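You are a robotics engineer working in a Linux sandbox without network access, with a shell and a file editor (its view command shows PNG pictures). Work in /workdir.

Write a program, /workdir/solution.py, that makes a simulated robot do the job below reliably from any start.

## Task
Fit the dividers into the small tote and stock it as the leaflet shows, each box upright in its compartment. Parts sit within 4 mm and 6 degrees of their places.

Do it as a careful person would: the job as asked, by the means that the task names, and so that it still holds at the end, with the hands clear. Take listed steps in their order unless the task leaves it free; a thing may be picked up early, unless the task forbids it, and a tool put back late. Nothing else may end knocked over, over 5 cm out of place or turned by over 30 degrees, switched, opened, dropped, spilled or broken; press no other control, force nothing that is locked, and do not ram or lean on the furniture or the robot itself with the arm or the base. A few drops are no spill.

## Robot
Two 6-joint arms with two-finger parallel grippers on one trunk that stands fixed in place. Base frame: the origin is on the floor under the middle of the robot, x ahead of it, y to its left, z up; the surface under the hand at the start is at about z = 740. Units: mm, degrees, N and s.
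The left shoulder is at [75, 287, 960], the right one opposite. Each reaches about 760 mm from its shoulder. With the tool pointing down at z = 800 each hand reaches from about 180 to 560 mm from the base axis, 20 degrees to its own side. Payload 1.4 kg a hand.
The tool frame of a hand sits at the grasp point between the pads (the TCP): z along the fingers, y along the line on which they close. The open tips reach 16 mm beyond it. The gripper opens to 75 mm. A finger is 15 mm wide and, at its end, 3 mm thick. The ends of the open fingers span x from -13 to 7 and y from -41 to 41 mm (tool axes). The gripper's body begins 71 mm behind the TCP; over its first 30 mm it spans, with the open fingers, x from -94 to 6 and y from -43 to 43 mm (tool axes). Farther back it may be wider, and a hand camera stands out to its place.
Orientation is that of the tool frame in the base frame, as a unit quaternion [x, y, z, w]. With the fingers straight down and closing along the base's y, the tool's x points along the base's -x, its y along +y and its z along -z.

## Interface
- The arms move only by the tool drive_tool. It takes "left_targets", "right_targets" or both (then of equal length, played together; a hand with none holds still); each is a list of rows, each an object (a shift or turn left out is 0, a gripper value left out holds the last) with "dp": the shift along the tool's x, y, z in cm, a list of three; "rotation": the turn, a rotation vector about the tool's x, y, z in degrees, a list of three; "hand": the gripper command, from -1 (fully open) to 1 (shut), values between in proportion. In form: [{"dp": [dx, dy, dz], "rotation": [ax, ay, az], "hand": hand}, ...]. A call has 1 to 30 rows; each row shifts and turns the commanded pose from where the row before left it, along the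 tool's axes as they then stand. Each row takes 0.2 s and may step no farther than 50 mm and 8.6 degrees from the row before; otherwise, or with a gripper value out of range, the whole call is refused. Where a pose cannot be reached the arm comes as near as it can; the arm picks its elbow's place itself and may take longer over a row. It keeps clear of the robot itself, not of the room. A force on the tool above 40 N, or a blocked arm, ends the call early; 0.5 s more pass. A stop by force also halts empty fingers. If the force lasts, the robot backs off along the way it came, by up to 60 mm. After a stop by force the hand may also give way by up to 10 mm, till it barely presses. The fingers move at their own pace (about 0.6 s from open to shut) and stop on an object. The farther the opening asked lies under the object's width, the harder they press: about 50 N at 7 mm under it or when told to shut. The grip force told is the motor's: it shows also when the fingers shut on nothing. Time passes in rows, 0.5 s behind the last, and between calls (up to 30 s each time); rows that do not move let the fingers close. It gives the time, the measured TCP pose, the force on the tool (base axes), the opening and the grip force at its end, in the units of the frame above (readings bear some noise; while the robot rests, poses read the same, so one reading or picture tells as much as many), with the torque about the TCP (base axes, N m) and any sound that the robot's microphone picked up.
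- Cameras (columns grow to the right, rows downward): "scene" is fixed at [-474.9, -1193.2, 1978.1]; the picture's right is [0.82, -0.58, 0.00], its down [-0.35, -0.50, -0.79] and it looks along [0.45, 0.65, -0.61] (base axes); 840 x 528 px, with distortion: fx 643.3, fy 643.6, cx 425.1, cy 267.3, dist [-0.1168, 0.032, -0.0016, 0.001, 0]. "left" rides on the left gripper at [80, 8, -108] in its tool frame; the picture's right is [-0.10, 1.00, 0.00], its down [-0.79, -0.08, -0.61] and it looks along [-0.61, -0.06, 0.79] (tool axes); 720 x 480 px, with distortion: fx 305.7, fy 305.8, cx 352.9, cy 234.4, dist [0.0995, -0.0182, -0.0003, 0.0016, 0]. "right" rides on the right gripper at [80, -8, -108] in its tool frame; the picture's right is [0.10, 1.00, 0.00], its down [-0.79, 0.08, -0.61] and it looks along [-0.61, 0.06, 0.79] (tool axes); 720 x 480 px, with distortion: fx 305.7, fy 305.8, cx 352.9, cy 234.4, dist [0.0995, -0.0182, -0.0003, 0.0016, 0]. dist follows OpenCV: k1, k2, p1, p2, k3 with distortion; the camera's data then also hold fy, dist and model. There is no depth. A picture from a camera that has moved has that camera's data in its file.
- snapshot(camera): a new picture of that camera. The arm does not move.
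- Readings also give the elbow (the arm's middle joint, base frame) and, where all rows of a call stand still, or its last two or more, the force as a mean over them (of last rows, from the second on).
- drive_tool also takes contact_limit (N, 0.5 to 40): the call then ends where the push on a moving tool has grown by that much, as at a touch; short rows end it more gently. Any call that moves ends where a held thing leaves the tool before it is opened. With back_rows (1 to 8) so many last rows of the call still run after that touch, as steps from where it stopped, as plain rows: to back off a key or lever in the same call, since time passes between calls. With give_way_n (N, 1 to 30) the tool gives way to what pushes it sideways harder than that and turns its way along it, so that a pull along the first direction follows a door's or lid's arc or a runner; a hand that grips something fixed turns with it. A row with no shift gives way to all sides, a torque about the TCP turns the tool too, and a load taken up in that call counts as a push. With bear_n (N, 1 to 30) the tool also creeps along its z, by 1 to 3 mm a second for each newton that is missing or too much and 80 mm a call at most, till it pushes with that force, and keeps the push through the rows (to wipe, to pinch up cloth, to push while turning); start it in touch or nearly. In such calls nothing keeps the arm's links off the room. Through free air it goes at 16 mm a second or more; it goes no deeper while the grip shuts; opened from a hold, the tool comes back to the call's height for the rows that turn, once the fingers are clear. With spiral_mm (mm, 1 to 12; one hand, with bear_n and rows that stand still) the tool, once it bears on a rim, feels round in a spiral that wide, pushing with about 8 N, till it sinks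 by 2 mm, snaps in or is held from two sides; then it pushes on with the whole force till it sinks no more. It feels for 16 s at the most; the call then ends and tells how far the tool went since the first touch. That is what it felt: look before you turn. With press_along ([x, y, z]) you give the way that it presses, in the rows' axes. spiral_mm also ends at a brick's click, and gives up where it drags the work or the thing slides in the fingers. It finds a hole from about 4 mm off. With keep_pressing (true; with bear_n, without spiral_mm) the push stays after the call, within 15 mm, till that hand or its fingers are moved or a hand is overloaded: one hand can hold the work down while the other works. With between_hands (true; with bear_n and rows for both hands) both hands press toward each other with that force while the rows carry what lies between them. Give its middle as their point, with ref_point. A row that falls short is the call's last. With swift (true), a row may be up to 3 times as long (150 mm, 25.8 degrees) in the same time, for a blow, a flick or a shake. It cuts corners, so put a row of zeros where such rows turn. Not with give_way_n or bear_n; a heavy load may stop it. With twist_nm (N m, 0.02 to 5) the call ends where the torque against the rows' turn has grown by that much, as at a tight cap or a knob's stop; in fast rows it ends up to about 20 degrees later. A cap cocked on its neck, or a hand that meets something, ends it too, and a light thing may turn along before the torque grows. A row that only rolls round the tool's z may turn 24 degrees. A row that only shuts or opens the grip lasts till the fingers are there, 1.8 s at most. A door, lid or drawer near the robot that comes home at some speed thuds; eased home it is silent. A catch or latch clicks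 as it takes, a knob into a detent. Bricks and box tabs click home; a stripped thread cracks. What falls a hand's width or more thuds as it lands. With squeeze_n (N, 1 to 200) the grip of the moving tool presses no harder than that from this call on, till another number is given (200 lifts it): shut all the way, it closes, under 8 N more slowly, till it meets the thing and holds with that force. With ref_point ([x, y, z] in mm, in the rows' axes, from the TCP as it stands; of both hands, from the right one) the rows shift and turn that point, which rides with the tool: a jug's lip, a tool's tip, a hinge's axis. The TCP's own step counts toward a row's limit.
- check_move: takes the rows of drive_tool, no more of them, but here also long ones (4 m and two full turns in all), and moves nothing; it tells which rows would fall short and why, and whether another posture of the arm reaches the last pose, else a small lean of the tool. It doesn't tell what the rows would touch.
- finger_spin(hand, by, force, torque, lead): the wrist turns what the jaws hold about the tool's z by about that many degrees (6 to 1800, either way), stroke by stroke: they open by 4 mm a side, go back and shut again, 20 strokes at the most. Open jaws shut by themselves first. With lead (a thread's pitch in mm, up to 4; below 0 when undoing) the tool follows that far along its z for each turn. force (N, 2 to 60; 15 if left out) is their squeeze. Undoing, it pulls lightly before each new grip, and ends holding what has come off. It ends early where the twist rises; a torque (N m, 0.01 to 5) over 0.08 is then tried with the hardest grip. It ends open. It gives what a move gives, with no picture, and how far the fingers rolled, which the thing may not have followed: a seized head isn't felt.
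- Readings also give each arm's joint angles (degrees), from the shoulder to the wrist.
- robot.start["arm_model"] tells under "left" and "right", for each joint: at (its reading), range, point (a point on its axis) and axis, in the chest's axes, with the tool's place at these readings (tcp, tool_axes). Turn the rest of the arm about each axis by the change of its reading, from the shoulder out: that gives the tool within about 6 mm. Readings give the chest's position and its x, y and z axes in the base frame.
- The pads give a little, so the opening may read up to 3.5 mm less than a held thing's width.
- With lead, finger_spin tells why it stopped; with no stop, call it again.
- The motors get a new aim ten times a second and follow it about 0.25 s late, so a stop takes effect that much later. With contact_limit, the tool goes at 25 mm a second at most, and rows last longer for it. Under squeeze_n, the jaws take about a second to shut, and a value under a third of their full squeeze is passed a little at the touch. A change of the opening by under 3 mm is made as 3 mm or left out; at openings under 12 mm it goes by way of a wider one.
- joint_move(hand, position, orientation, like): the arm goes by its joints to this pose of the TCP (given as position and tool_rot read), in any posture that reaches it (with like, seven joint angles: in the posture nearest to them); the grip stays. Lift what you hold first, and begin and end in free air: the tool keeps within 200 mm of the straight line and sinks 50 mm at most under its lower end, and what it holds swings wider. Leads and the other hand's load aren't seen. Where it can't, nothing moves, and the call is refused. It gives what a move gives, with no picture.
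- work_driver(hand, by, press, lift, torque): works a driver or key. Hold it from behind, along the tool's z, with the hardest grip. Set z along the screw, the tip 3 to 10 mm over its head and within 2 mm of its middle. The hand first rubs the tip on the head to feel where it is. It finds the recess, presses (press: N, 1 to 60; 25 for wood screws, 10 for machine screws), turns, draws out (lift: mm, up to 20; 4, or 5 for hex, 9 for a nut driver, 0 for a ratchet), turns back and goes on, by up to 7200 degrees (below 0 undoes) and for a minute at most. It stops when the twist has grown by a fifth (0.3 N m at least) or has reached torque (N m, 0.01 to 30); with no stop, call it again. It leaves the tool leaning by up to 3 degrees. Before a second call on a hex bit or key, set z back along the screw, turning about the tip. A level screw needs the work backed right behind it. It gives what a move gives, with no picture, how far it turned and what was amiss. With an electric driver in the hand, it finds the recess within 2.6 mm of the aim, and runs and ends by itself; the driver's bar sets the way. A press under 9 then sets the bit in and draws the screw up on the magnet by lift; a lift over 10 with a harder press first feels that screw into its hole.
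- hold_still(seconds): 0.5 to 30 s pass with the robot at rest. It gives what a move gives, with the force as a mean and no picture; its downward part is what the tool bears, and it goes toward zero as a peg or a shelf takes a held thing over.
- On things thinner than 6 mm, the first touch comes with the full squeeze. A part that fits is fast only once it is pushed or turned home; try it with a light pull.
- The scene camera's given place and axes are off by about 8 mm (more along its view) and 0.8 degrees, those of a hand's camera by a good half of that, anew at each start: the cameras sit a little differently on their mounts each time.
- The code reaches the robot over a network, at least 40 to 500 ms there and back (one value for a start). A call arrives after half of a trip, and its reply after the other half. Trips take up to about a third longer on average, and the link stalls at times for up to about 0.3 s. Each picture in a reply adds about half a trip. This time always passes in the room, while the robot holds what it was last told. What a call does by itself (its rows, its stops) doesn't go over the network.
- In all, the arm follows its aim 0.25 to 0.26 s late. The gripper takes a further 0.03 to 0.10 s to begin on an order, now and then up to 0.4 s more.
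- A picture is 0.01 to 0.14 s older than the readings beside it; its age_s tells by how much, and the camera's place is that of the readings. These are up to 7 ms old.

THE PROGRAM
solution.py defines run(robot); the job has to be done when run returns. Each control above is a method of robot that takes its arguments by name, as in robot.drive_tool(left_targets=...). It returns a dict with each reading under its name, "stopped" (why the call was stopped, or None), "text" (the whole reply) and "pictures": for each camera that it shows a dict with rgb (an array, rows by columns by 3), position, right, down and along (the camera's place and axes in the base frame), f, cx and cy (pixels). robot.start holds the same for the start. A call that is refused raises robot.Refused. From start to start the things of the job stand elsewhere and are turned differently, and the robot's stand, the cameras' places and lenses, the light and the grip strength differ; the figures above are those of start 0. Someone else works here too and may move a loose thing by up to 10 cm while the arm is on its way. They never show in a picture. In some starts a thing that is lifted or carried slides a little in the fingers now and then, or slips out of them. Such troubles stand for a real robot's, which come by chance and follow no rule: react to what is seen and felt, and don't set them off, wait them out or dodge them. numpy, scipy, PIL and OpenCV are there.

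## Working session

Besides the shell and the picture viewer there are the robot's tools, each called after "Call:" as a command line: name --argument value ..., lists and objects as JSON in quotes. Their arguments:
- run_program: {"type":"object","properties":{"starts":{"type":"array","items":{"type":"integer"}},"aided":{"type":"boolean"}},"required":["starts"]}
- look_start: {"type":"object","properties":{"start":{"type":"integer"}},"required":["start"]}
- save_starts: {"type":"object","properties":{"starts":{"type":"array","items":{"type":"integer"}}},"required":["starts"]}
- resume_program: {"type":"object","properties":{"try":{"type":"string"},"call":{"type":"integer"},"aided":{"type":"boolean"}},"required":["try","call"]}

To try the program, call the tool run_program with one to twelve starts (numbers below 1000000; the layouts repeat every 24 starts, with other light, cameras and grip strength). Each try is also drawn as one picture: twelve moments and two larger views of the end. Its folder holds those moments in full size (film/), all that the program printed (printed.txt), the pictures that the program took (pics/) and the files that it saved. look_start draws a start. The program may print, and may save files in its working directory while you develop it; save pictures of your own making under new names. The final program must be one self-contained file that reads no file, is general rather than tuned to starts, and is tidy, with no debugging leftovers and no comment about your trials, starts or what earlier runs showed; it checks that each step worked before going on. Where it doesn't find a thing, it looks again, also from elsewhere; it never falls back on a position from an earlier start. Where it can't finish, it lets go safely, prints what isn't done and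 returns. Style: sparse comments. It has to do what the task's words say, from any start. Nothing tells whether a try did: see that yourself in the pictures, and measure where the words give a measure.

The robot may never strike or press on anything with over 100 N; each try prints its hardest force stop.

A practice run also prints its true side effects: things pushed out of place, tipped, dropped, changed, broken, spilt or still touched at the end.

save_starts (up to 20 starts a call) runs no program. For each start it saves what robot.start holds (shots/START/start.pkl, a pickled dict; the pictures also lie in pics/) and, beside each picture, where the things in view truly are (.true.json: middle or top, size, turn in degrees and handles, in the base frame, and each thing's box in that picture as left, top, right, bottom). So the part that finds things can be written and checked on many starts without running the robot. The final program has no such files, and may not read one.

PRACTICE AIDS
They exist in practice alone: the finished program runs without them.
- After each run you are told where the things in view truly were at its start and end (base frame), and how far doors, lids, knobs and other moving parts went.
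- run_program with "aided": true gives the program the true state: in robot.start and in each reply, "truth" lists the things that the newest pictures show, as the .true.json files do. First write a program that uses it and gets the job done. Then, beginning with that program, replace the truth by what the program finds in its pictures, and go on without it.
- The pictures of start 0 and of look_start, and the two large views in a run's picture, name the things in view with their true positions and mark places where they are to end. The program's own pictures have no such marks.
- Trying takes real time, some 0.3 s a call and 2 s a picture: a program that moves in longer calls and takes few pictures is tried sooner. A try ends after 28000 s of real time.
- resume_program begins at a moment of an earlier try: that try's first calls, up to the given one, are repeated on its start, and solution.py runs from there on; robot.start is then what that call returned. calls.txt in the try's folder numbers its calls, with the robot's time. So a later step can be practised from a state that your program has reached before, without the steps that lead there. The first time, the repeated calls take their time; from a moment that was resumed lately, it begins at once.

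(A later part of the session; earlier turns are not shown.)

View /workdir/tmp/a.png

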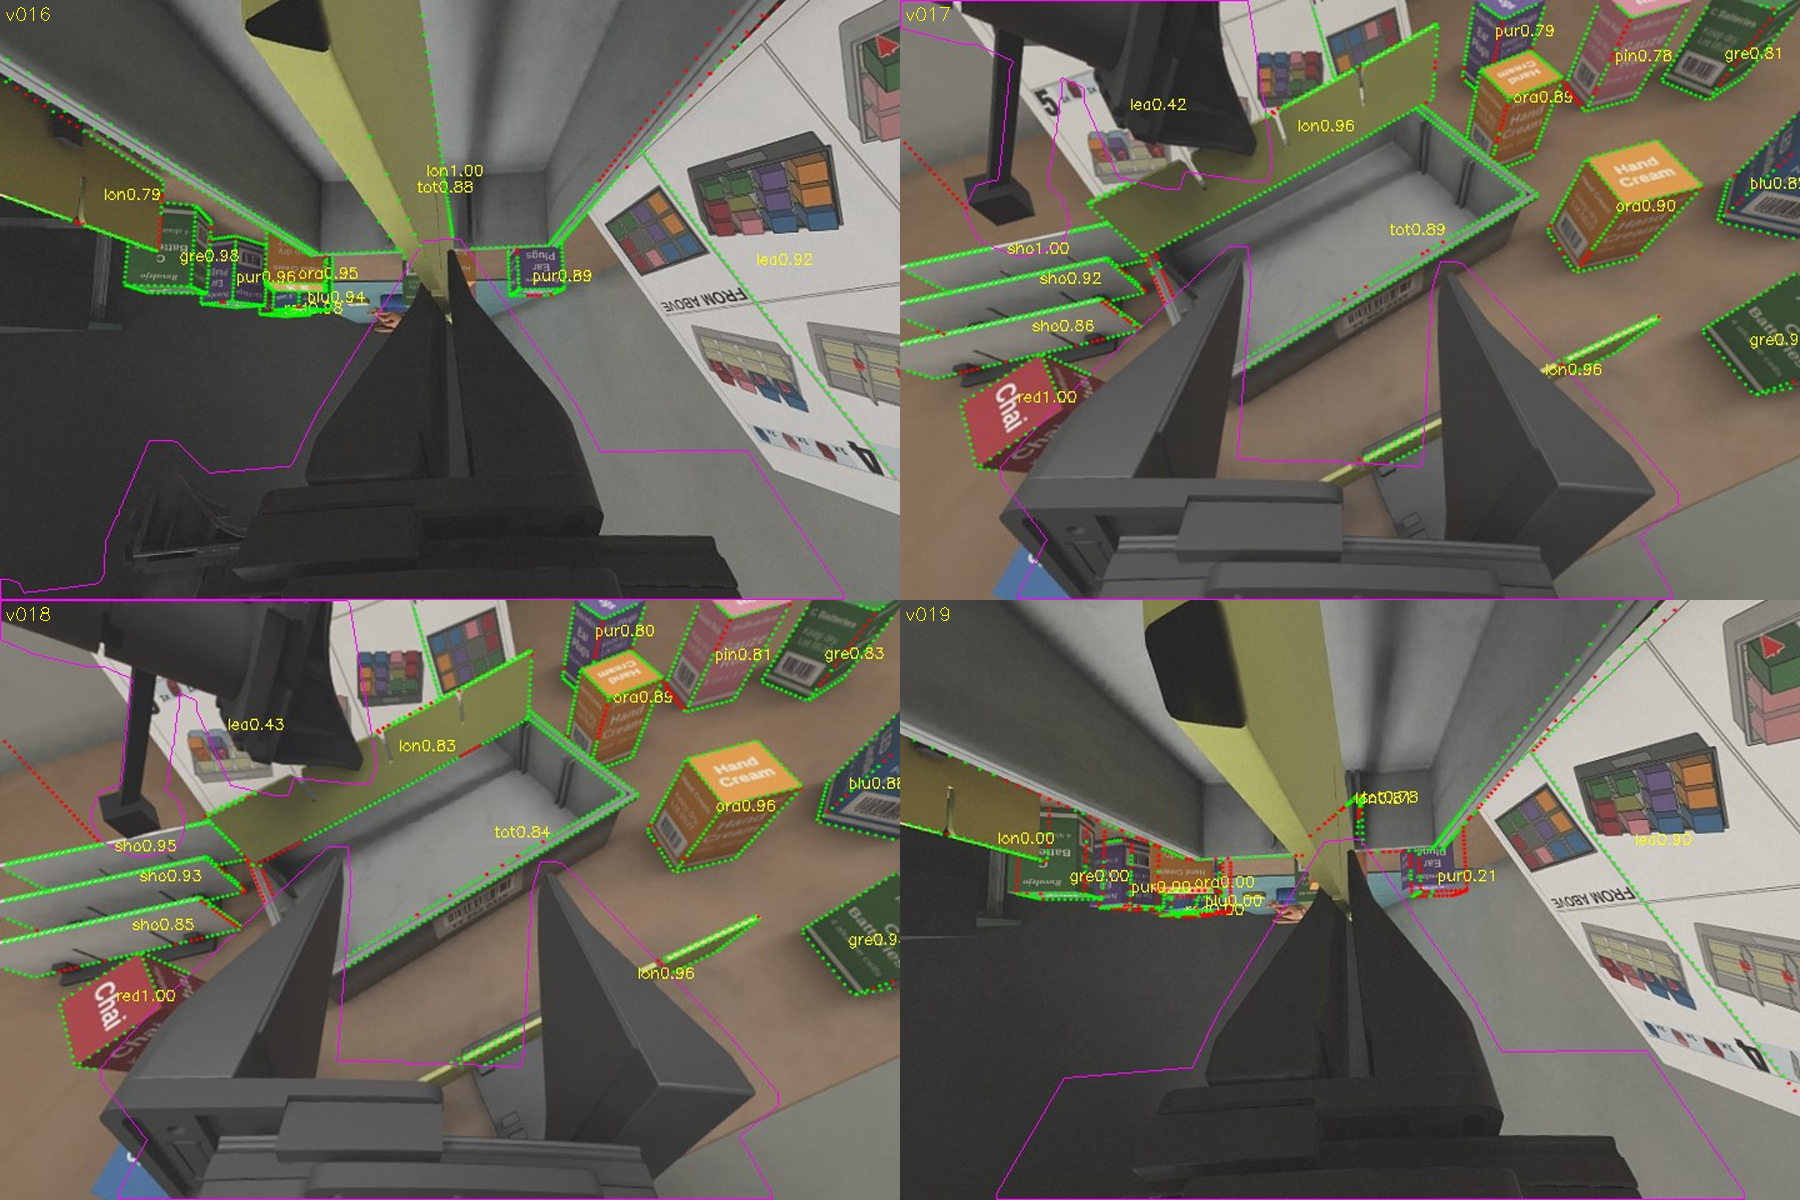

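```bash
cd /workdir; wc -l mod/*.py; cat mod/a_geom.py mod/b_kin.py mod/c_shapes.py
```

```text
    90 mod/a_geom.py
    79 mod/b_kin.py
   121 mod/c_shapes.py
   131 mod/d_view.py
   196 mod/e_model.py
   418 mod/f_world.py
   169 mod/g_arm.py
   110 mod/h_job.py
   257 mod/i_plan.py
   461 mod/j_do.py
    93 mod/z_debug.py
  2125 total
"""Fits the dividers into the small tote and stocks it as the leaflet shows.

Units are mm and degrees. Poses are 4x4 matrices; a twist is (shift, rotation vector).
One Kalman filter holds the errors of both arms and the poses of all things; each
picture of a hand camera corrects it by fitting the things' edges.
"""
import collections
import contextlib
import copy
import itertools

import cv2
import numpy as np
from scipy.spatial.transform import Rotation

RNG = np.random.default_rng(0)
X, Y, Z = np.eye(3)


# ---------------------------------------------------------------- geometry

def norm(v):
    return np.linalg.norm(v, axis=-1)


def unit(v):
    return v / (norm(v)[..., None] + 1e-12)


def skew(v):
    return np.cross(np.eye(3), np.asarray(v, float)[..., None, :])


def pose(position=(0, 0, 0), rotation=np.eye(3)):
    T = np.zeros(np.broadcast_shapes(np.shape(position)[:-1], np.shape(rotation)[:-2]) + (4, 4))
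    T[..., :3, :3], T[..., :3, 3], T[..., 3, 3] = rotation, position, 1
    return T


def shift(x=0, y=0, z=0):
    return pose(np.stack(np.broadcast_arrays(x, y, z), -1))


def turn(axis, angle):
    a, K = np.radians(angle)[..., None, None], skew(axis)
    return pose(rotation=np.eye(3) + np.sin(a) * K + (1 - np.cos(a)) * K @ K)


def from_twist(v):
    v = np.asarray(v, float)
    return pose(v[..., :3], Rotation.from_rotvec(v[..., 3:], degrees=True).as_matrix())


def to_twist(T):
    return np.concatenate([T[..., :3, 3], Rotation.from_matrix(T[..., :3, :3]).as_rotvec(degrees=True)], -1)


def inverse(T):
    R = np.swapaxes(T[..., :3, :3], -1, -2)
    return pose(-(R @ T[..., :3, 3:])[..., 0], R)


def apply(T, points):
    return points @ np.swapaxes(T[..., :3, :3], -1, -2) + T[..., None, :3, 3]


def adjoint(T):
    R = T[:3, :3]
    return np.block([[R, np.radians(skew(T[:3, 3]) @ R)], [np.zeros((3, 3)), R]])


def heading(T):
    return np.degrees(np.arctan2(T[..., 1, 0], T[..., 0, 0]))


def wrap(angle, period):
    return (angle + period / 2) % period - period / 2


def grid(*axes):
    return np.array(list(itertools.product(*axes)), float)


def spread(a, b, step):
    """Points along the line from a to b, clear of its ends."""
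    a, b = np.asarray(a, float), np.asarray(b, float)
    n = max(1, round(norm(b - a) / step))
    return a + (np.arange(n)[:, None] + 0.5) / n * (b - a)


# ---------------------------------------------------------------- the arms' build

LOW = np.array([-148, -88, 22, -88, 2, -118.0])
HIGH = np.array([173, 118, 175, 88, 178, 118.0])
TCP = shift(44, 0, 166.3)
FRICTION = np.array([0.3, 0.7, 0.45, 0.3, 0.32, 0.36])
AXES = np.array([Z, Y, Y, Y, X, Z])
MASSES = [(1.3, (0, 0, 132)), (1.0, (-30, 0, 122)), (0.45, (0, 0, 37)), (0.35, (0, 0, 0)), (0.7, (8, 0, 70))]


def joint_axes(sign):
    return AXES * np.array([sign, 1, 1, 1, sign, sign])[:, None]


def link_frames(sign, q):
    """The frames behind each joint; sign is 1 for the right arm and -1 for the left."""
    steps = [(60, -300 * sign, 960), (20, 0, 0), (0, 0, 264), (-60, 0, 245), (0, 0, 74), (0, 0, 0)]
    q = q - np.array([0, 0, 0, 0, 90, 0])
    T, frames = np.eye(4), []
    for j, axis in enumerate(joint_axes(sign)):
        T = T @ pose(steps[j]) @ turn(axis, q[..., j])
        frames.append(T)
    return np.stack(frames, -3)


def with_tool(frames):
    return np.concatenate([frames, frames[..., 5:, :, :] @ TCP], -3)


def forward(sign, q):
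    return link_frames(sign, q)[..., 5, :, :] @ TCP


def solve_joints(sign, T):
    """Joint angles for a tool pose, elbow up; NaN out of reach."""
    wrist = (T @ inverse(TCP))[..., :3, 3] - [60, -300 * sign, 960]
    swing = np.degrees(np.arctan2(wrist[..., 1], wrist[..., 0]))
    M = turn(Z, -swing) @ T
    lean = np.arctan2(M[..., 0, 2], M[..., 2, 2]) % (2 * np.pi)
    out = norm(wrist[..., :2]) - 20 - 74 * np.sin(lean)
    up = wrist[..., 2] - 74 * np.cos(lean)
    upper, fore = 264, np.hypot(60, 245)
    cos = (out ** 2 + up ** 2 - upper ** 2 - fore ** 2) / (2 * upper * fore)
    bend = np.arccos(np.where(abs(cos) < 1, cos, np.nan))
    shoulder = np.arctan2(out, up) - np.arctan2(fore * np.sin(bend), upper + fore * np.cos(bend))
    elbow = bend + np.arctan2(60, 245)
    return np.degrees(np.stack([
        sign * np.radians(swing), shoulder, elbow, lean - shoulder - elbow,
        np.pi / 2 - sign * np.arcsin(np.clip(M[..., 1, 2], -1, 1)),
        sign * np.arctan2(M[..., 1, 0], M[..., 1, 1])], -1))


def joint_margin(q):
    """Degrees to the nearest joint limit, or half the mm of reach that are left."""
    slack = 516 * (1 - np.cos(np.radians(q[..., 2] - 13.8) / 2)) - 1.3
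    return np.nan_to_num(np.minimum(np.minimum(q - LOW, HIGH - q).min(-1), slack / 2), nan=-99)


def joint_twists(sign, frames):
    """The twist of the tool for one degree of each joint, as columns."""
    axes = (frames[:, :3, :3] @ joint_axes(sign)[..., None])[..., 0]
    return np.hstack([np.radians(np.cross(frames[:, :3, 3], axes)), axes]).T


def gravity_torques(sign, q):
    frames = link_frames(sign, q)
    axes = (frames[..., :3, :3] @ joint_axes(sign)[..., None])[..., 0]
    torques = np.zeros(np.shape(q))
    for link, (mass, middle) in enumerate(MASSES, 1):
        levers = apply(frames[..., link, :, :], np.array([middle])) - frames[..., :link + 1, :3, 3]
        torques[..., :link + 1] += (np.cross(levers, -9.81e-3 * mass * Z) * axes[..., :link + 1, :]).sum(-1)
    return torques


def pointing(yaw, pitch):
    """Tool orientation: straight down, then tipped by pitch toward yaw."""
    return turn(Z, yaw) @ turn(Y, 180 - np.asarray(pitch, float))


# ---------------------------------------------------------------- shapes

TABLE = 740
WORK_AREA = np.array([[110, -780], [920, 700]])


class Shape:
    """Solids that block and hide, edge points to fit, skin points whose tint tells the kind,
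    and marks without that tint, which tell top from bottom."""

    def __init__(self, size, tint, edges, skin, solids=None, marks=(), step=5):
        self.half = np.array(size, float) / 2
        self.tint = tint
        self.solids = solids or [(np.eye(4), self.half)]
        rows = [(p, unit(b - a), n, m) for a, b, n, m in edges for p in spread(a, b, step)]
        self.edges = np.array(rows)  # point, direction and the normals of the two faces
        self.skin, self.marks = (np.array(points, float).reshape(-1, 2, 3) for points in (skin, marks))  # with normals
        self.top = self.skin[self.skin[:, 1, 2] > 0.1, 0]

    def squeezed(self, opening):
        """A box in the fingers: narrower, and without the bottom edges, which a printed stripe mimics."""
        shape = copy.copy(self)
        shape.edges = self.edges[self.edges[:, 0, 2] > 0.5 - self.half[2]]
        shape.edges[:, 0, 1] *= max(opening + 0.3, 50.3) / (2 * self.half[1])
        return shape


CORNERS = grid((-1, 1), (-1, 1), (-1, 1))


def block_edges(size):
    half = np.array(size) / 2
    return [((s * u + t * v - w) * half, (s * u + t * v + w) * half, s * u, t * v)
            for u, v, w in ((X, Y, Z), (Y, Z, X), (Z, X, Y)) for s in (-1, 1) for t in (-1, 1)]


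def outline(T, width, depth):
    ring = apply(T, np.array([[-1, -1, 0], [1, -1, 0], [1, 1, 0], [-1, 1, 0]]) * [width / 2, depth / 2, 0])
    return [(ring[k - 1], ring[k], T[:3, 2], T[:3, 2]) for k in range(4)]


def box_shape(tint, height):
    size = np.array([52, 52, height])
    skin = [((s * w + a * u + b * v) * size / 2, s * w)
            for u, v, w in ((X, Y, Z), (Y, Z, X), (Z, X, Y)) for s in (-1, 1)
            for a, b in grid(*[np.linspace(-0.8, 0.8, 4)] * 2)]
    stripe = [(26 * n + a * np.cross(n, Z) + (8 - height / 2) * Z, n) for n in (X, Y, -X, -Y) for a in range(-20, 21, 10)]
    return Shape(size, tint, block_edges(size), skin, marks=stripe)


def divider_shape(tint, length):
    size = (length, 3, 60)
    return Shape(size, tint, block_edges(size),
                 [(p, Z) for p in spread((-length / 2, 0, 30), (length / 2, 0, 30), 7)])


def lying_shape(tint, length, slots, slot_side):
    """A divider that shows a face."""
    def on_faces(xs, zs):
        return [((x, 1.5 * side, z), side * Y) for x, z, side in grid(xs, zs, (-1, 1))]

    size = (length, 3, 60)
    return Shape(size, tint, block_edges(size), on_faces(np.linspace(-0.46, 0.46, 12) * length, (-24, -8, 8, 24)),
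                 marks=on_faces(slots, slot_side * np.arange(6, 27, 4)))


def tote_shape():
    walls = [(shift(x=s * 101), np.array([4, 155, 35])) for s in (-1, 1)]
    walls += [(shift(y=s * 151), np.array([105, 4, 35])) for s in (-1, 1)]
    walls += [(shift(x, y, -3), np.array([7, 4, 32])) for x, y in grid((-32.8, 32.8), (-143, 143))]
    rim = outline(shift(z=34.4), 210, 310) + outline(shift(z=34.4), 194, 294)
    skin = [((x, y, 35), Z) for x, y in grid(np.linspace(-85, 85, 5), np.linspace(-135, 135, 7))]
    return Shape((210, 310, 70), "grey", rim, skin, walls)


def leaflet_shape():
    face = shift(z=-128) @ turn(Y, -60) @ shift(x=154.5)
    prop = shift(x=190, z=-128) @ turn(Y, -120) @ shift(x=95)
    skin = [(p, face[:3, 2]) for p in apply(face, grid(np.linspace(-140, 140, 7), np.linspace(-200, 200, 9), [0]))]
    solids = [(face @ shift(z=-2), np.array([150.5, 211, 2])), (prop, np.array([95, 211, 2]))]
    return Shape((300, 422, 256), "white", outline(face, 301, 422), skin, solids)


def fingers_shape():
    """The outline of the open fingers as the hand's camera sees it."""
    line = np.array([(-31.3, 37.5, -19), (-18.9, 37.5, 0), (-6.1, 37.5, 14.8), (5.25, 37.5, 14.8),
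                     (5.25, 40.2, 14.8), (6.65, 44.2, -13.9), (7.7, 56.2, -45)])
    edges = [(a * mirror, b * mirror, X, X) for mirror in ((1, 1, 1), (1, -1, 1)) for a, b in zip(line, line[1:])]
    return Shape((1, 1, 1), None, edges, [], step=2)


DIVIDERS = ("long", "short")
BOXES = {"blue": 96, "pink": 94, "red": 92, "orange": 88, "purple": 86, "green": 84}
SHAPES = {colour: box_shape("rose" if colour in ("pink", "red") else colour, height)
          for colour, height in BOXES.items()}
SHAPES.update({"tote": tote_shape(), "leaflet": leaflet_shape(), "fingers": fingers_shape(),
               "long": divider_shape("yellow", 292), "short": divider_shape("streak", 192)})
FALLEN = {**SHAPES, "long": lying_shape("yellow", 292, (-74.25, 0, 74.25), 1),
          "short": lying_shape("white", 192, (-32.8, 32.8), -1)}

# The leaflet's plan in the tote's frame (x away from the robot, y to its left), in its order of steps.
FLOOR = -31
ROWS = [(65.7, ("blue", "blue", "pink", "red")),
        (0, ("orange", "purple", None, "red")),
        (-65.7, ("orange", "purple", "green", "green"))]
STEPS = [[("long", shift(x, 0, FLOOR + 30) @ turn(Z, 90)) for x in (32.8, -32.8)],
         [("short", shift(0, y, FLOOR + 30)) for y in (-74.25, 0, 74.25)]]
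STEPS += [[(colour, shift(x, y, FLOOR + BOXES[colour] / 2))
           for colour, y in zip(colours, (111.4, 37.1, -37.1, -111.4)) if colour] for x, colours in ROWS]
SLOTS = [slot for step in STEPS for slot in step]


def finger_points(opening, side):
    """Points on the skin of one finger, in the tool frame."""
    levels = [(15, -7, 3), (8, -13, 4), (0, -19, 5), (-7, -24, 6), (-14, -29, 7), (-26, -40, 12),
              (-38, -58, 17), (-52, -94, 24), (-64, -94, 26)]
    shut = np.array([(x, side * y, z) for z, far, thick in levels
                     for x in np.linspace(7, far, 2 + (7 - far) // 14) for y in (0, thick)])
    return shut + side * np.asarray(opening)[..., None, None] / 2 * Y
```

```bash
cd /workdir; cat mod/d_view.py mod/e_model.py
```

```text
# ---------------------------------------------------------------- pictures

TABLE_TINT = np.array([128, 108, 90], np.float32)
TINTS = {"blue": (130, 155, 0.15), "purple": (50, 95, 0.13), "rose": (-14, 22, 0.2), "orange": (-66, -40, 0.42),
         "yellow": (-102, -68, 0.16), "green": (-152, -108, 0.15)}


class Lens:
    def __init__(self, picture):
        self.focal = np.array([picture["f"], picture.get("fy", picture["f"])])
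        self.centre = np.array([picture["cx"] - 0.25, picture["cy"] - 0.4])
        self.dist = np.array(picture.get("dist", np.zeros(5)), float)
        self.size = np.array(picture["rgb"].shape[1::-1])

    def pixels(self, points):
        z = np.maximum(points[..., 2], 1.0)
        x, y = points[..., 0] / z, points[..., 1] / z
        r = np.minimum(x * x + y * y, 2.4)
        k1, k2, p1, p2 = self.dist[:4]
        gain = 1 + k1 * r + k2 * r * r + 2 * p1 * y + 2 * p2 * x
        return np.stack([x * gain + p2 * r, y * gain + p1 * r], -1) * self.focal + self.centre

    def rays(self, pixels):
        K = np.array([[self.focal[0], 0, self.centre[0]], [0, self.focal[1], self.centre[1]], [0, 0, 1]])
        flat = cv2.undistortPoints(pixels.astype(float)[:, None], K, self.dist)[:, 0]
        return np.column_stack([flat, np.ones(len(flat))])

    def cover(self, parts, grow, rim=0):
        """The part of the picture that these convex point sets take up, and a rim around the picture."""
        mask = np.zeros(self.size[::-1], np.uint8)
        mask[[0, -1]] = mask[:, [0, -1]] = rim > 0
        for part in parts:
            part = part[part[:, 2] > 0.2 * norm(part)]
            if len(part) > 2:
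                cv2.fillConvexPoly(mask, cv2.convexHull(self.pixels(part).round().astype(np.int32)), 1)
        return cv2.dilate(mask, np.ones((2 * grow + 1,) * 2, np.uint8)) > 0

    def locate(self, points, covered, uv=None):
        """Whole pixels (rows, columns) of points in the camera's frame, and which of them are in clear view."""
        uv = self.pixels(points) if uv is None else uv
        inside = (points[..., 2] > 20) & ((uv > 3) & (uv < self.size - 4)).all(-1)
        u, v = np.moveaxis(np.where(inside[..., None], uv + 0.5, 0).astype(int), -1, 0)
        return (v, u), inside & ~covered[v, u]


def hidden(eye, points, solids):
    """Which points lie behind one of the solids."""
    behind = np.zeros(np.broadcast_shapes(np.shape(eye)[:-1] + (1,), points.shape[:-1]), bool)
    for T, half in solids:
        back = inverse(T)
        start = apply(back, eye[..., None, :])
        way = apply(back, points) - start + 1e-9
        a, b = (0.4 - half - start) / way, (half - 0.4 - start) / way
        enter, leave = np.minimum(a, b).max(-1), np.maximum(a, b).min(-1)
        behind |= (enter < leave) & (enter < 1) & (leave > 0)
    return behind


class View:
    """One picture, white-balanced on the table top, with its edges and tints."""

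    def __init__(self, rgb, lens, covered, table_tint):
        self.lens, self.covered = lens, covered
        self.rgb = (rgb + 1.0).astype(np.float32) * (TABLE_TINT / table_tint).astype(np.float32)
        soft = cv2.GaussianBlur(self.rgb, (0, 0), 1.0)
        self.redness, blueness = np.log(soft[..., 0] / soft[..., 1]), np.log(soft[..., 2] / soft[..., 1])
        hue, chroma = np.degrees(np.arctan2(blueness, self.redness)), np.hypot(self.redness, blueness)
        self.tints = {name: (hue > a) & (hue < b) & (chroma > least) for name, (a, b, least) in TINTS.items()}
        light = self.rgb.min(2)
        ridge = cv2.morphologyEx(light, cv2.MORPH_TOPHAT, np.ones((13, 13), np.uint8))
        streak = (ridge > 22) & (light > 125) & (chroma < 0.13)
        self.tints.update(grey=(chroma < 0.11) & (light > 55), white=(chroma < 0.16) & (light > 105),
                          streak=cv2.dilate(streak.astype(np.uint8), np.ones((3, 3), np.uint8)) > 0)
        dx, dy = (cv2.Sobel(soft, -1, *order) for order in ((1, 0), (0, 1)))
        edges = cv2.Canny(dx.astype(np.int16), dy.astype(np.int16), 20, 40, L2gradient=True) > 0
        across = np.degrees(np.arctan2(2 * (dx * dy).sum(2), (dx * dx - dy * dy).sum(2))) / 2
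        self.distance = np.array([
            cv2.distanceTransform((~edges | (abs(wrap(across - k * 22.5, 180)) > 18)).astype(np.uint8), cv2.DIST_L2, 3)
            for k in range(8)])

    def edge_score(self, poses, edges, tolerance):
        """How well the edge points lie on like edges of the picture, for each pose in the camera's frame."""
        points, eye = edges[:, 0], inverse(poses)[:, :3, 3]
        facing = np.any([eye @ n.T > (points * n).sum(1) for n in (edges[:, 2], edges[:, 3])], 0)
        seen = apply(poses, points)
        uv = self.lens.pixels(seen)
        (v, u), clear = self.lens.locate(seen, self.covered, uv)
        along = self.lens.pixels(apply(poses, points + edges[:, 1])) - uv
        sector = np.round(np.arctan2(along[..., 0], -along[..., 1]) * 8 / np.pi).astype(int) % 8
        return ((0.6 - np.minimum(self.distance[sector, v, u] / tolerance, 1)) * (clear & facing)).sum(-1)

    def sample(self, poses, skin):
        """For each pose: the pixels of the skin points, and how large they loom (0 out of sight)."""
        sight = inverse(poses)[..., None, :3, 3] - skin[:, 0]
        depth = (sight * skin[:, 1]).sum(-1)
        at, clear = self.lens.locate(apply(poses, skin[:, 0]), self.covered)
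        return at, (clear & (depth > 10)) * depth / norm(sight) ** 3

    def edge_offsets(self, T, edges, reach):
        """Pixels from each edge point to the picture's edge beside it, and their rates by the twist of T."""
        points, directions = edges[:, 0], edges[:, 1]
        seen = apply(T, points)
        uv = self.lens.pixels(seen)
        rates = np.stack([self.lens.pixels(seen + 0.01 * axis) - uv for axis in T[:3, :3].T], -1) / 0.01
        along = (rates @ directions[..., None])[..., 0]
        along /= norm(along)[:, None] + 1e-9
        across = along[:, ::-1] * [1, -1]
        steps = np.arange(-reach - 1, reach + 1.01, 0.5)
        profile = 0
        for k in (-1.5, 0, 1.5):
            xy = (uv[:, None] + steps[:, None] * across[:, None] + k * along[:, None]).astype(np.float32)
            profile += cv2.remap(self.rgb, xy, None, cv2.INTER_CUBIC, borderMode=cv2.BORDER_REPLICATE) / 3
        slope = norm(profile[:, 2:] - profile[:, :-2])
        before, here, after = slope[:, :-2], slope[:, 1:-1], slope[:, 2:]
        peak = (here > before) & (here >= after) & (here > 7)
        offsets = np.where(peak, steps[2:-2] + 0.25 * (before - after) / np.minimum(before - 2 * here + after, -1e-6), 99)
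        best = np.argmax(peak * np.sqrt(here) / (1 + (3 * offsets / reach) ** 2), 1)
        rates = (across[:, None] @ rates)[:, 0]
        return offsets[np.arange(len(best)), best], np.hstack([rates, np.radians(np.cross(points, rates))])


def climb(score, guesses, sigma, tolerance, count, rounds=5):
    """Narrows a crowd of guesses down to the best, with an ever tighter tolerance in pixels."""
    for _ in range(rounds):
        best = guesses[np.argsort(-score(guesses, max(tolerance, 3)))[:count // 25]]
        guesses = best[RNG.integers(len(best), size=count)] + RNG.normal(size=(count, len(sigma))) * sigma
        guesses[:len(best)] = best
        sigma, tolerance = sigma * 0.05 ** (1 / rounds), tolerance * 0.17 ** (1 / rounds)
    return guesses[np.argmax(score(guesses, 3))]


# ---------------------------------------------------------------- what is known of the arms and the things

ON_TABLE = np.array([1, 1, 0, 0, 0, 1])
DRIFT = 0.15
PLAY = np.array([0.12, 0.04, 0.04, 0.05, 0.05, 0.05])


class Filter:
    """A Kalman filter over slots of six numbers each."""

    def __init__(self, slots):
        self.x, self.P = np.zeros(6 * slots), np.zeros((6 * slots, 6 * slots))
        self.unused = [slice(6 * k, 6 * k + 6) for k in range(slots)]

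    def take(self, sigma):
        slot = self.unused.pop()
        self.reset(slot, sigma)
        return slot

    def copy(self):
        return self.x.copy(), self.P.copy()

    def restore(self, copy):
        self.x[:], self.P[:] = copy

    def scale(self, slot, factor):
        self.x[slot] *= factor
        self.P[slot] *= factor
        self.P[:, slot] *= factor

    def loosen(self, slot, sigma):
        self.P[slot, slot] += np.diag(np.ones(6) * np.square(sigma))

    def reset(self, slot, sigma):
        self.scale(slot, 0)
        self.loosen(slot, sigma)


class Body:
    """A frame of uncertain pose, on the table or riding on a parent."""

    def __init__(self, state, parent, anchor, sigma):
        self.state, self.parent, self.anchor, self.slot = state, parent, anchor, state.take(sigma)

    def local(self):
        return self.anchor @ from_twist(self.state.x[self.slot])

    def pose(self):
        return self.parent.pose() @ self.local() if self.parent else self.local()

    def jacobian(self):
        J = self.parent.jacobian() if self.parent else np.zeros((6, len(self.state.x)))
        J[:, self.slot] += adjoint(self.pose())
        return J

    def attach(self, parent, anchor, sigma):
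        self.parent, self.anchor = parent, anchor
        self.state.reset(self.slot, sigma)

    def loosen(self, sigma):
        self.state.loosen(self.slot, sigma)


class Thing(Body):
    def __init__(self, state, kind, parent, anchor, sigma, fallen=False):
        super().__init__(state, parent, anchor, sigma)
        self.kind, self.name = kind, kind + (" box" if kind in BOXES else " divider")
        self.fallen, self.shape = fallen, (FALLEN if fallen else SHAPES)[kind]
        self.misses, self.top_proof = 0, np.inf

    @property
    def held(self):
        return isinstance(self.parent, Limb)

    @property
    def seated(self):
        return self.kind in DIVIDERS and isinstance(self.parent, Thing)

    def leeway(self, slide, spin, other=0.0):
        """Sigmas for sliding and spinning on the pads or the table, and for all other ways."""
        across = np.arange(3) == (np.argmax(abs(self.anchor[1, :3])) if self.held else 2)
        free = np.concatenate([~across, across]) | (self.fallen and not self.held)
        return np.where(free, np.repeat([slide, spin], 3), other)

    def freedom(self):
        """How far it may have shifted unseen, the likeliest case first."""
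        if self.held:
            return [self.leeway(7, 10, 0.3), self.leeway(10, 25, 2)]
        if self.seated:
            return [(0.7, 0.5, 1.5, 0.6, 0.4, 0.15)]
        if self.kind == "tote":
            return [self.leeway(5, 3), self.leeway(45, 10)]
        if self.kind in DIVIDERS and not self.fallen:
            return [(20, 5, 0, 0, 0, 4), self.leeway(13, 8)]
        return [self.leeway(5, 4), self.leeway(13, 8)]

    def corners(self):
        return apply(self.pose(), self.shape.half * CORNERS)

    def solids(self, T=None):
        T = self.pose() if T is None else T
        return [(T @ local, half) for local, half in self.shape.solids]


def ball_row(link, a, b, radius):
    count = 1 + int(np.ceil(norm(np.subtract(b, a)) / radius))
    return [(link, *p, radius) for p in np.linspace(a, b, count)]


class Limb:
    """An arm's true pose as a function of its joint readings, and its camera."""

    def __init__(self, state, side, start):
        self.state, self.side, self.sign = state, side, 1 if side == "right" else -1
        self.offsets, self.drift, self.flex = (state.take(s) for s in ((1.5, 2, 2, 3, 3, 3), DRIFT, 0.3))
        self.stand = Body(state, None, shift(60, -300 * self.sign, 960), (6, 6, 5, 0.8, 1.2, 1.2))
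        self.q = self.joints_read(start)
        self.opening = start[side + "_opening"]
        picture = start["pictures"][side]
        self.lens = Lens(picture)
        self.camera = Body(state, self, inverse(forward(self.sign, self.q)) @ self.camera_read(picture),
                           (6, 6, 8, 0.7, 0.7, 0.7))
        self.fingers, self.finger_fits = Thing(state, "fingers", self, np.eye(4), (0.4, 0.3, 0.4, 0.2, 0.2, 0.2)), 0
        self.table_tints = []
        self.held = None
        lens_y = -8 * self.sign
        rows = ball_row(1, (0, 0, 0), (0, 0, 264), 48) + ball_row(2, (-30, 0, 30), (-60, 0, 245), 44)
        rows += ball_row(3, (0, 0, 20), (0, 0, 74), 36) + ball_row(3, (-70, 0, 74), (0, 0, 74), 36)
        rows += ball_row(6, (-44, 0, -160), (-44, 0, -100), 32)
        for x in (-80, -55, -30, -6):
            rows += ball_row(6, (x, -34, -79), (x, 34, -79), 17)
        rows += ball_row(6, (0, lens_y, -122), (66, lens_y, -122), 8) + [(6, 88, lens_y, -121, 21)]
        self.links, self.balls = np.array(rows)[:, 0].astype(int), np.array(rows)[:, 1:]

    def joints_read(self, reply):
        """The joint readings, refined by the finer reading of the tool's pose."""
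        q = np.delete(reply[self.side + "_joint angles"], 2)
        tool = pose(reply[self.side + "_position"], Rotation.from_quat(reply[self.side + "_tool_rot"]).as_matrix())
        T = forward(self.sign, q)
        J = adjoint(inverse(T)) @ joint_twists(self.sign, link_frames(self.sign, q))
        weights = np.repeat([0.1, 0.06], 3) ** -2.0
        return q + np.linalg.solve(J.T * weights @ J + np.eye(6) / 0.05 ** 2,
                                   J.T * weights @ to_twist(inverse(T) @ tool))

    @staticmethod
    def camera_read(picture):
        axes = np.column_stack([picture["right"], picture["down"], picture["along"]])
        return pose(picture["position"], Rotation.from_matrix(axes).as_matrix())

    def moved_to(self, q):
        change = abs(q - self.q)
        kept = np.exp(-norm(change) / 40)
        self.state.scale(self.drift, kept)
        self.state.loosen(self.drift, np.hypot(DRIFT * np.sqrt(1 - kept ** 2), PLAY * np.minimum(change / 0.3, 1)))
        self.q = q

    def errors(self, q):
        x = self.state.x
        return x[self.offsets] + x[self.drift] + x[self.flex] * gravity_torques(self.sign, q)

    def footing(self):
        return self.stand.pose() @ inverse(self.stand.anchor)

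    def frames(self, q):
        """The true frames of the links and, last, of the tool."""
        return with_tool(self.footing() @ link_frames(self.sign, q + self.errors(q)))

    def pose(self, q=None):
        return self.frames(self.q if q is None else q)[..., 6, :, :]

    def jacobian(self):
        J = self.stand.jacobian()
        J[:, self.offsets] = J[:, self.drift] = joint_twists(self.sign, self.frames(self.q)[:6])
        J[:, self.flex] = J[:, self.offsets] * gravity_torques(self.sign, self.q)
        return J

    def joints_for(self, T):
        """The readings at which the tool truly has this pose; NaN out of reach."""
        true = solve_joints(self.sign, inverse(self.footing()) @ T)
        return true - self.errors(true - self.state.x[self.offsets])

    def ball_centres(self, frames):
        return apply(frames[..., self.links, :, :], self.balls[:, None, :3])[..., 0, :]

    def outline(self, camera):
        """Convex point sets that make up the arm, for masking it in a picture of that camera."""
        frames = inverse(camera.pose()) @ self.frames(self.q)
        parts = [apply(frames[6], finger_points(self.opening, side)) for side in (-1, 1)]
        parts.append(apply(frames[6], grid(np.linspace(-94, 10, 4), np.linspace(-48, 48, 5), (-64, -90))))
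        shell = grid(*[(-1, 0, 1)] * 3)
        shell /= np.maximum(norm(shell), 1)[:, None]
        return parts + [centre + radius * shell
                        for link, centre, radius in zip(self.links, self.ball_centres(frames), self.balls[:, 3])
                        if camera is not self.camera or link < 3]
```

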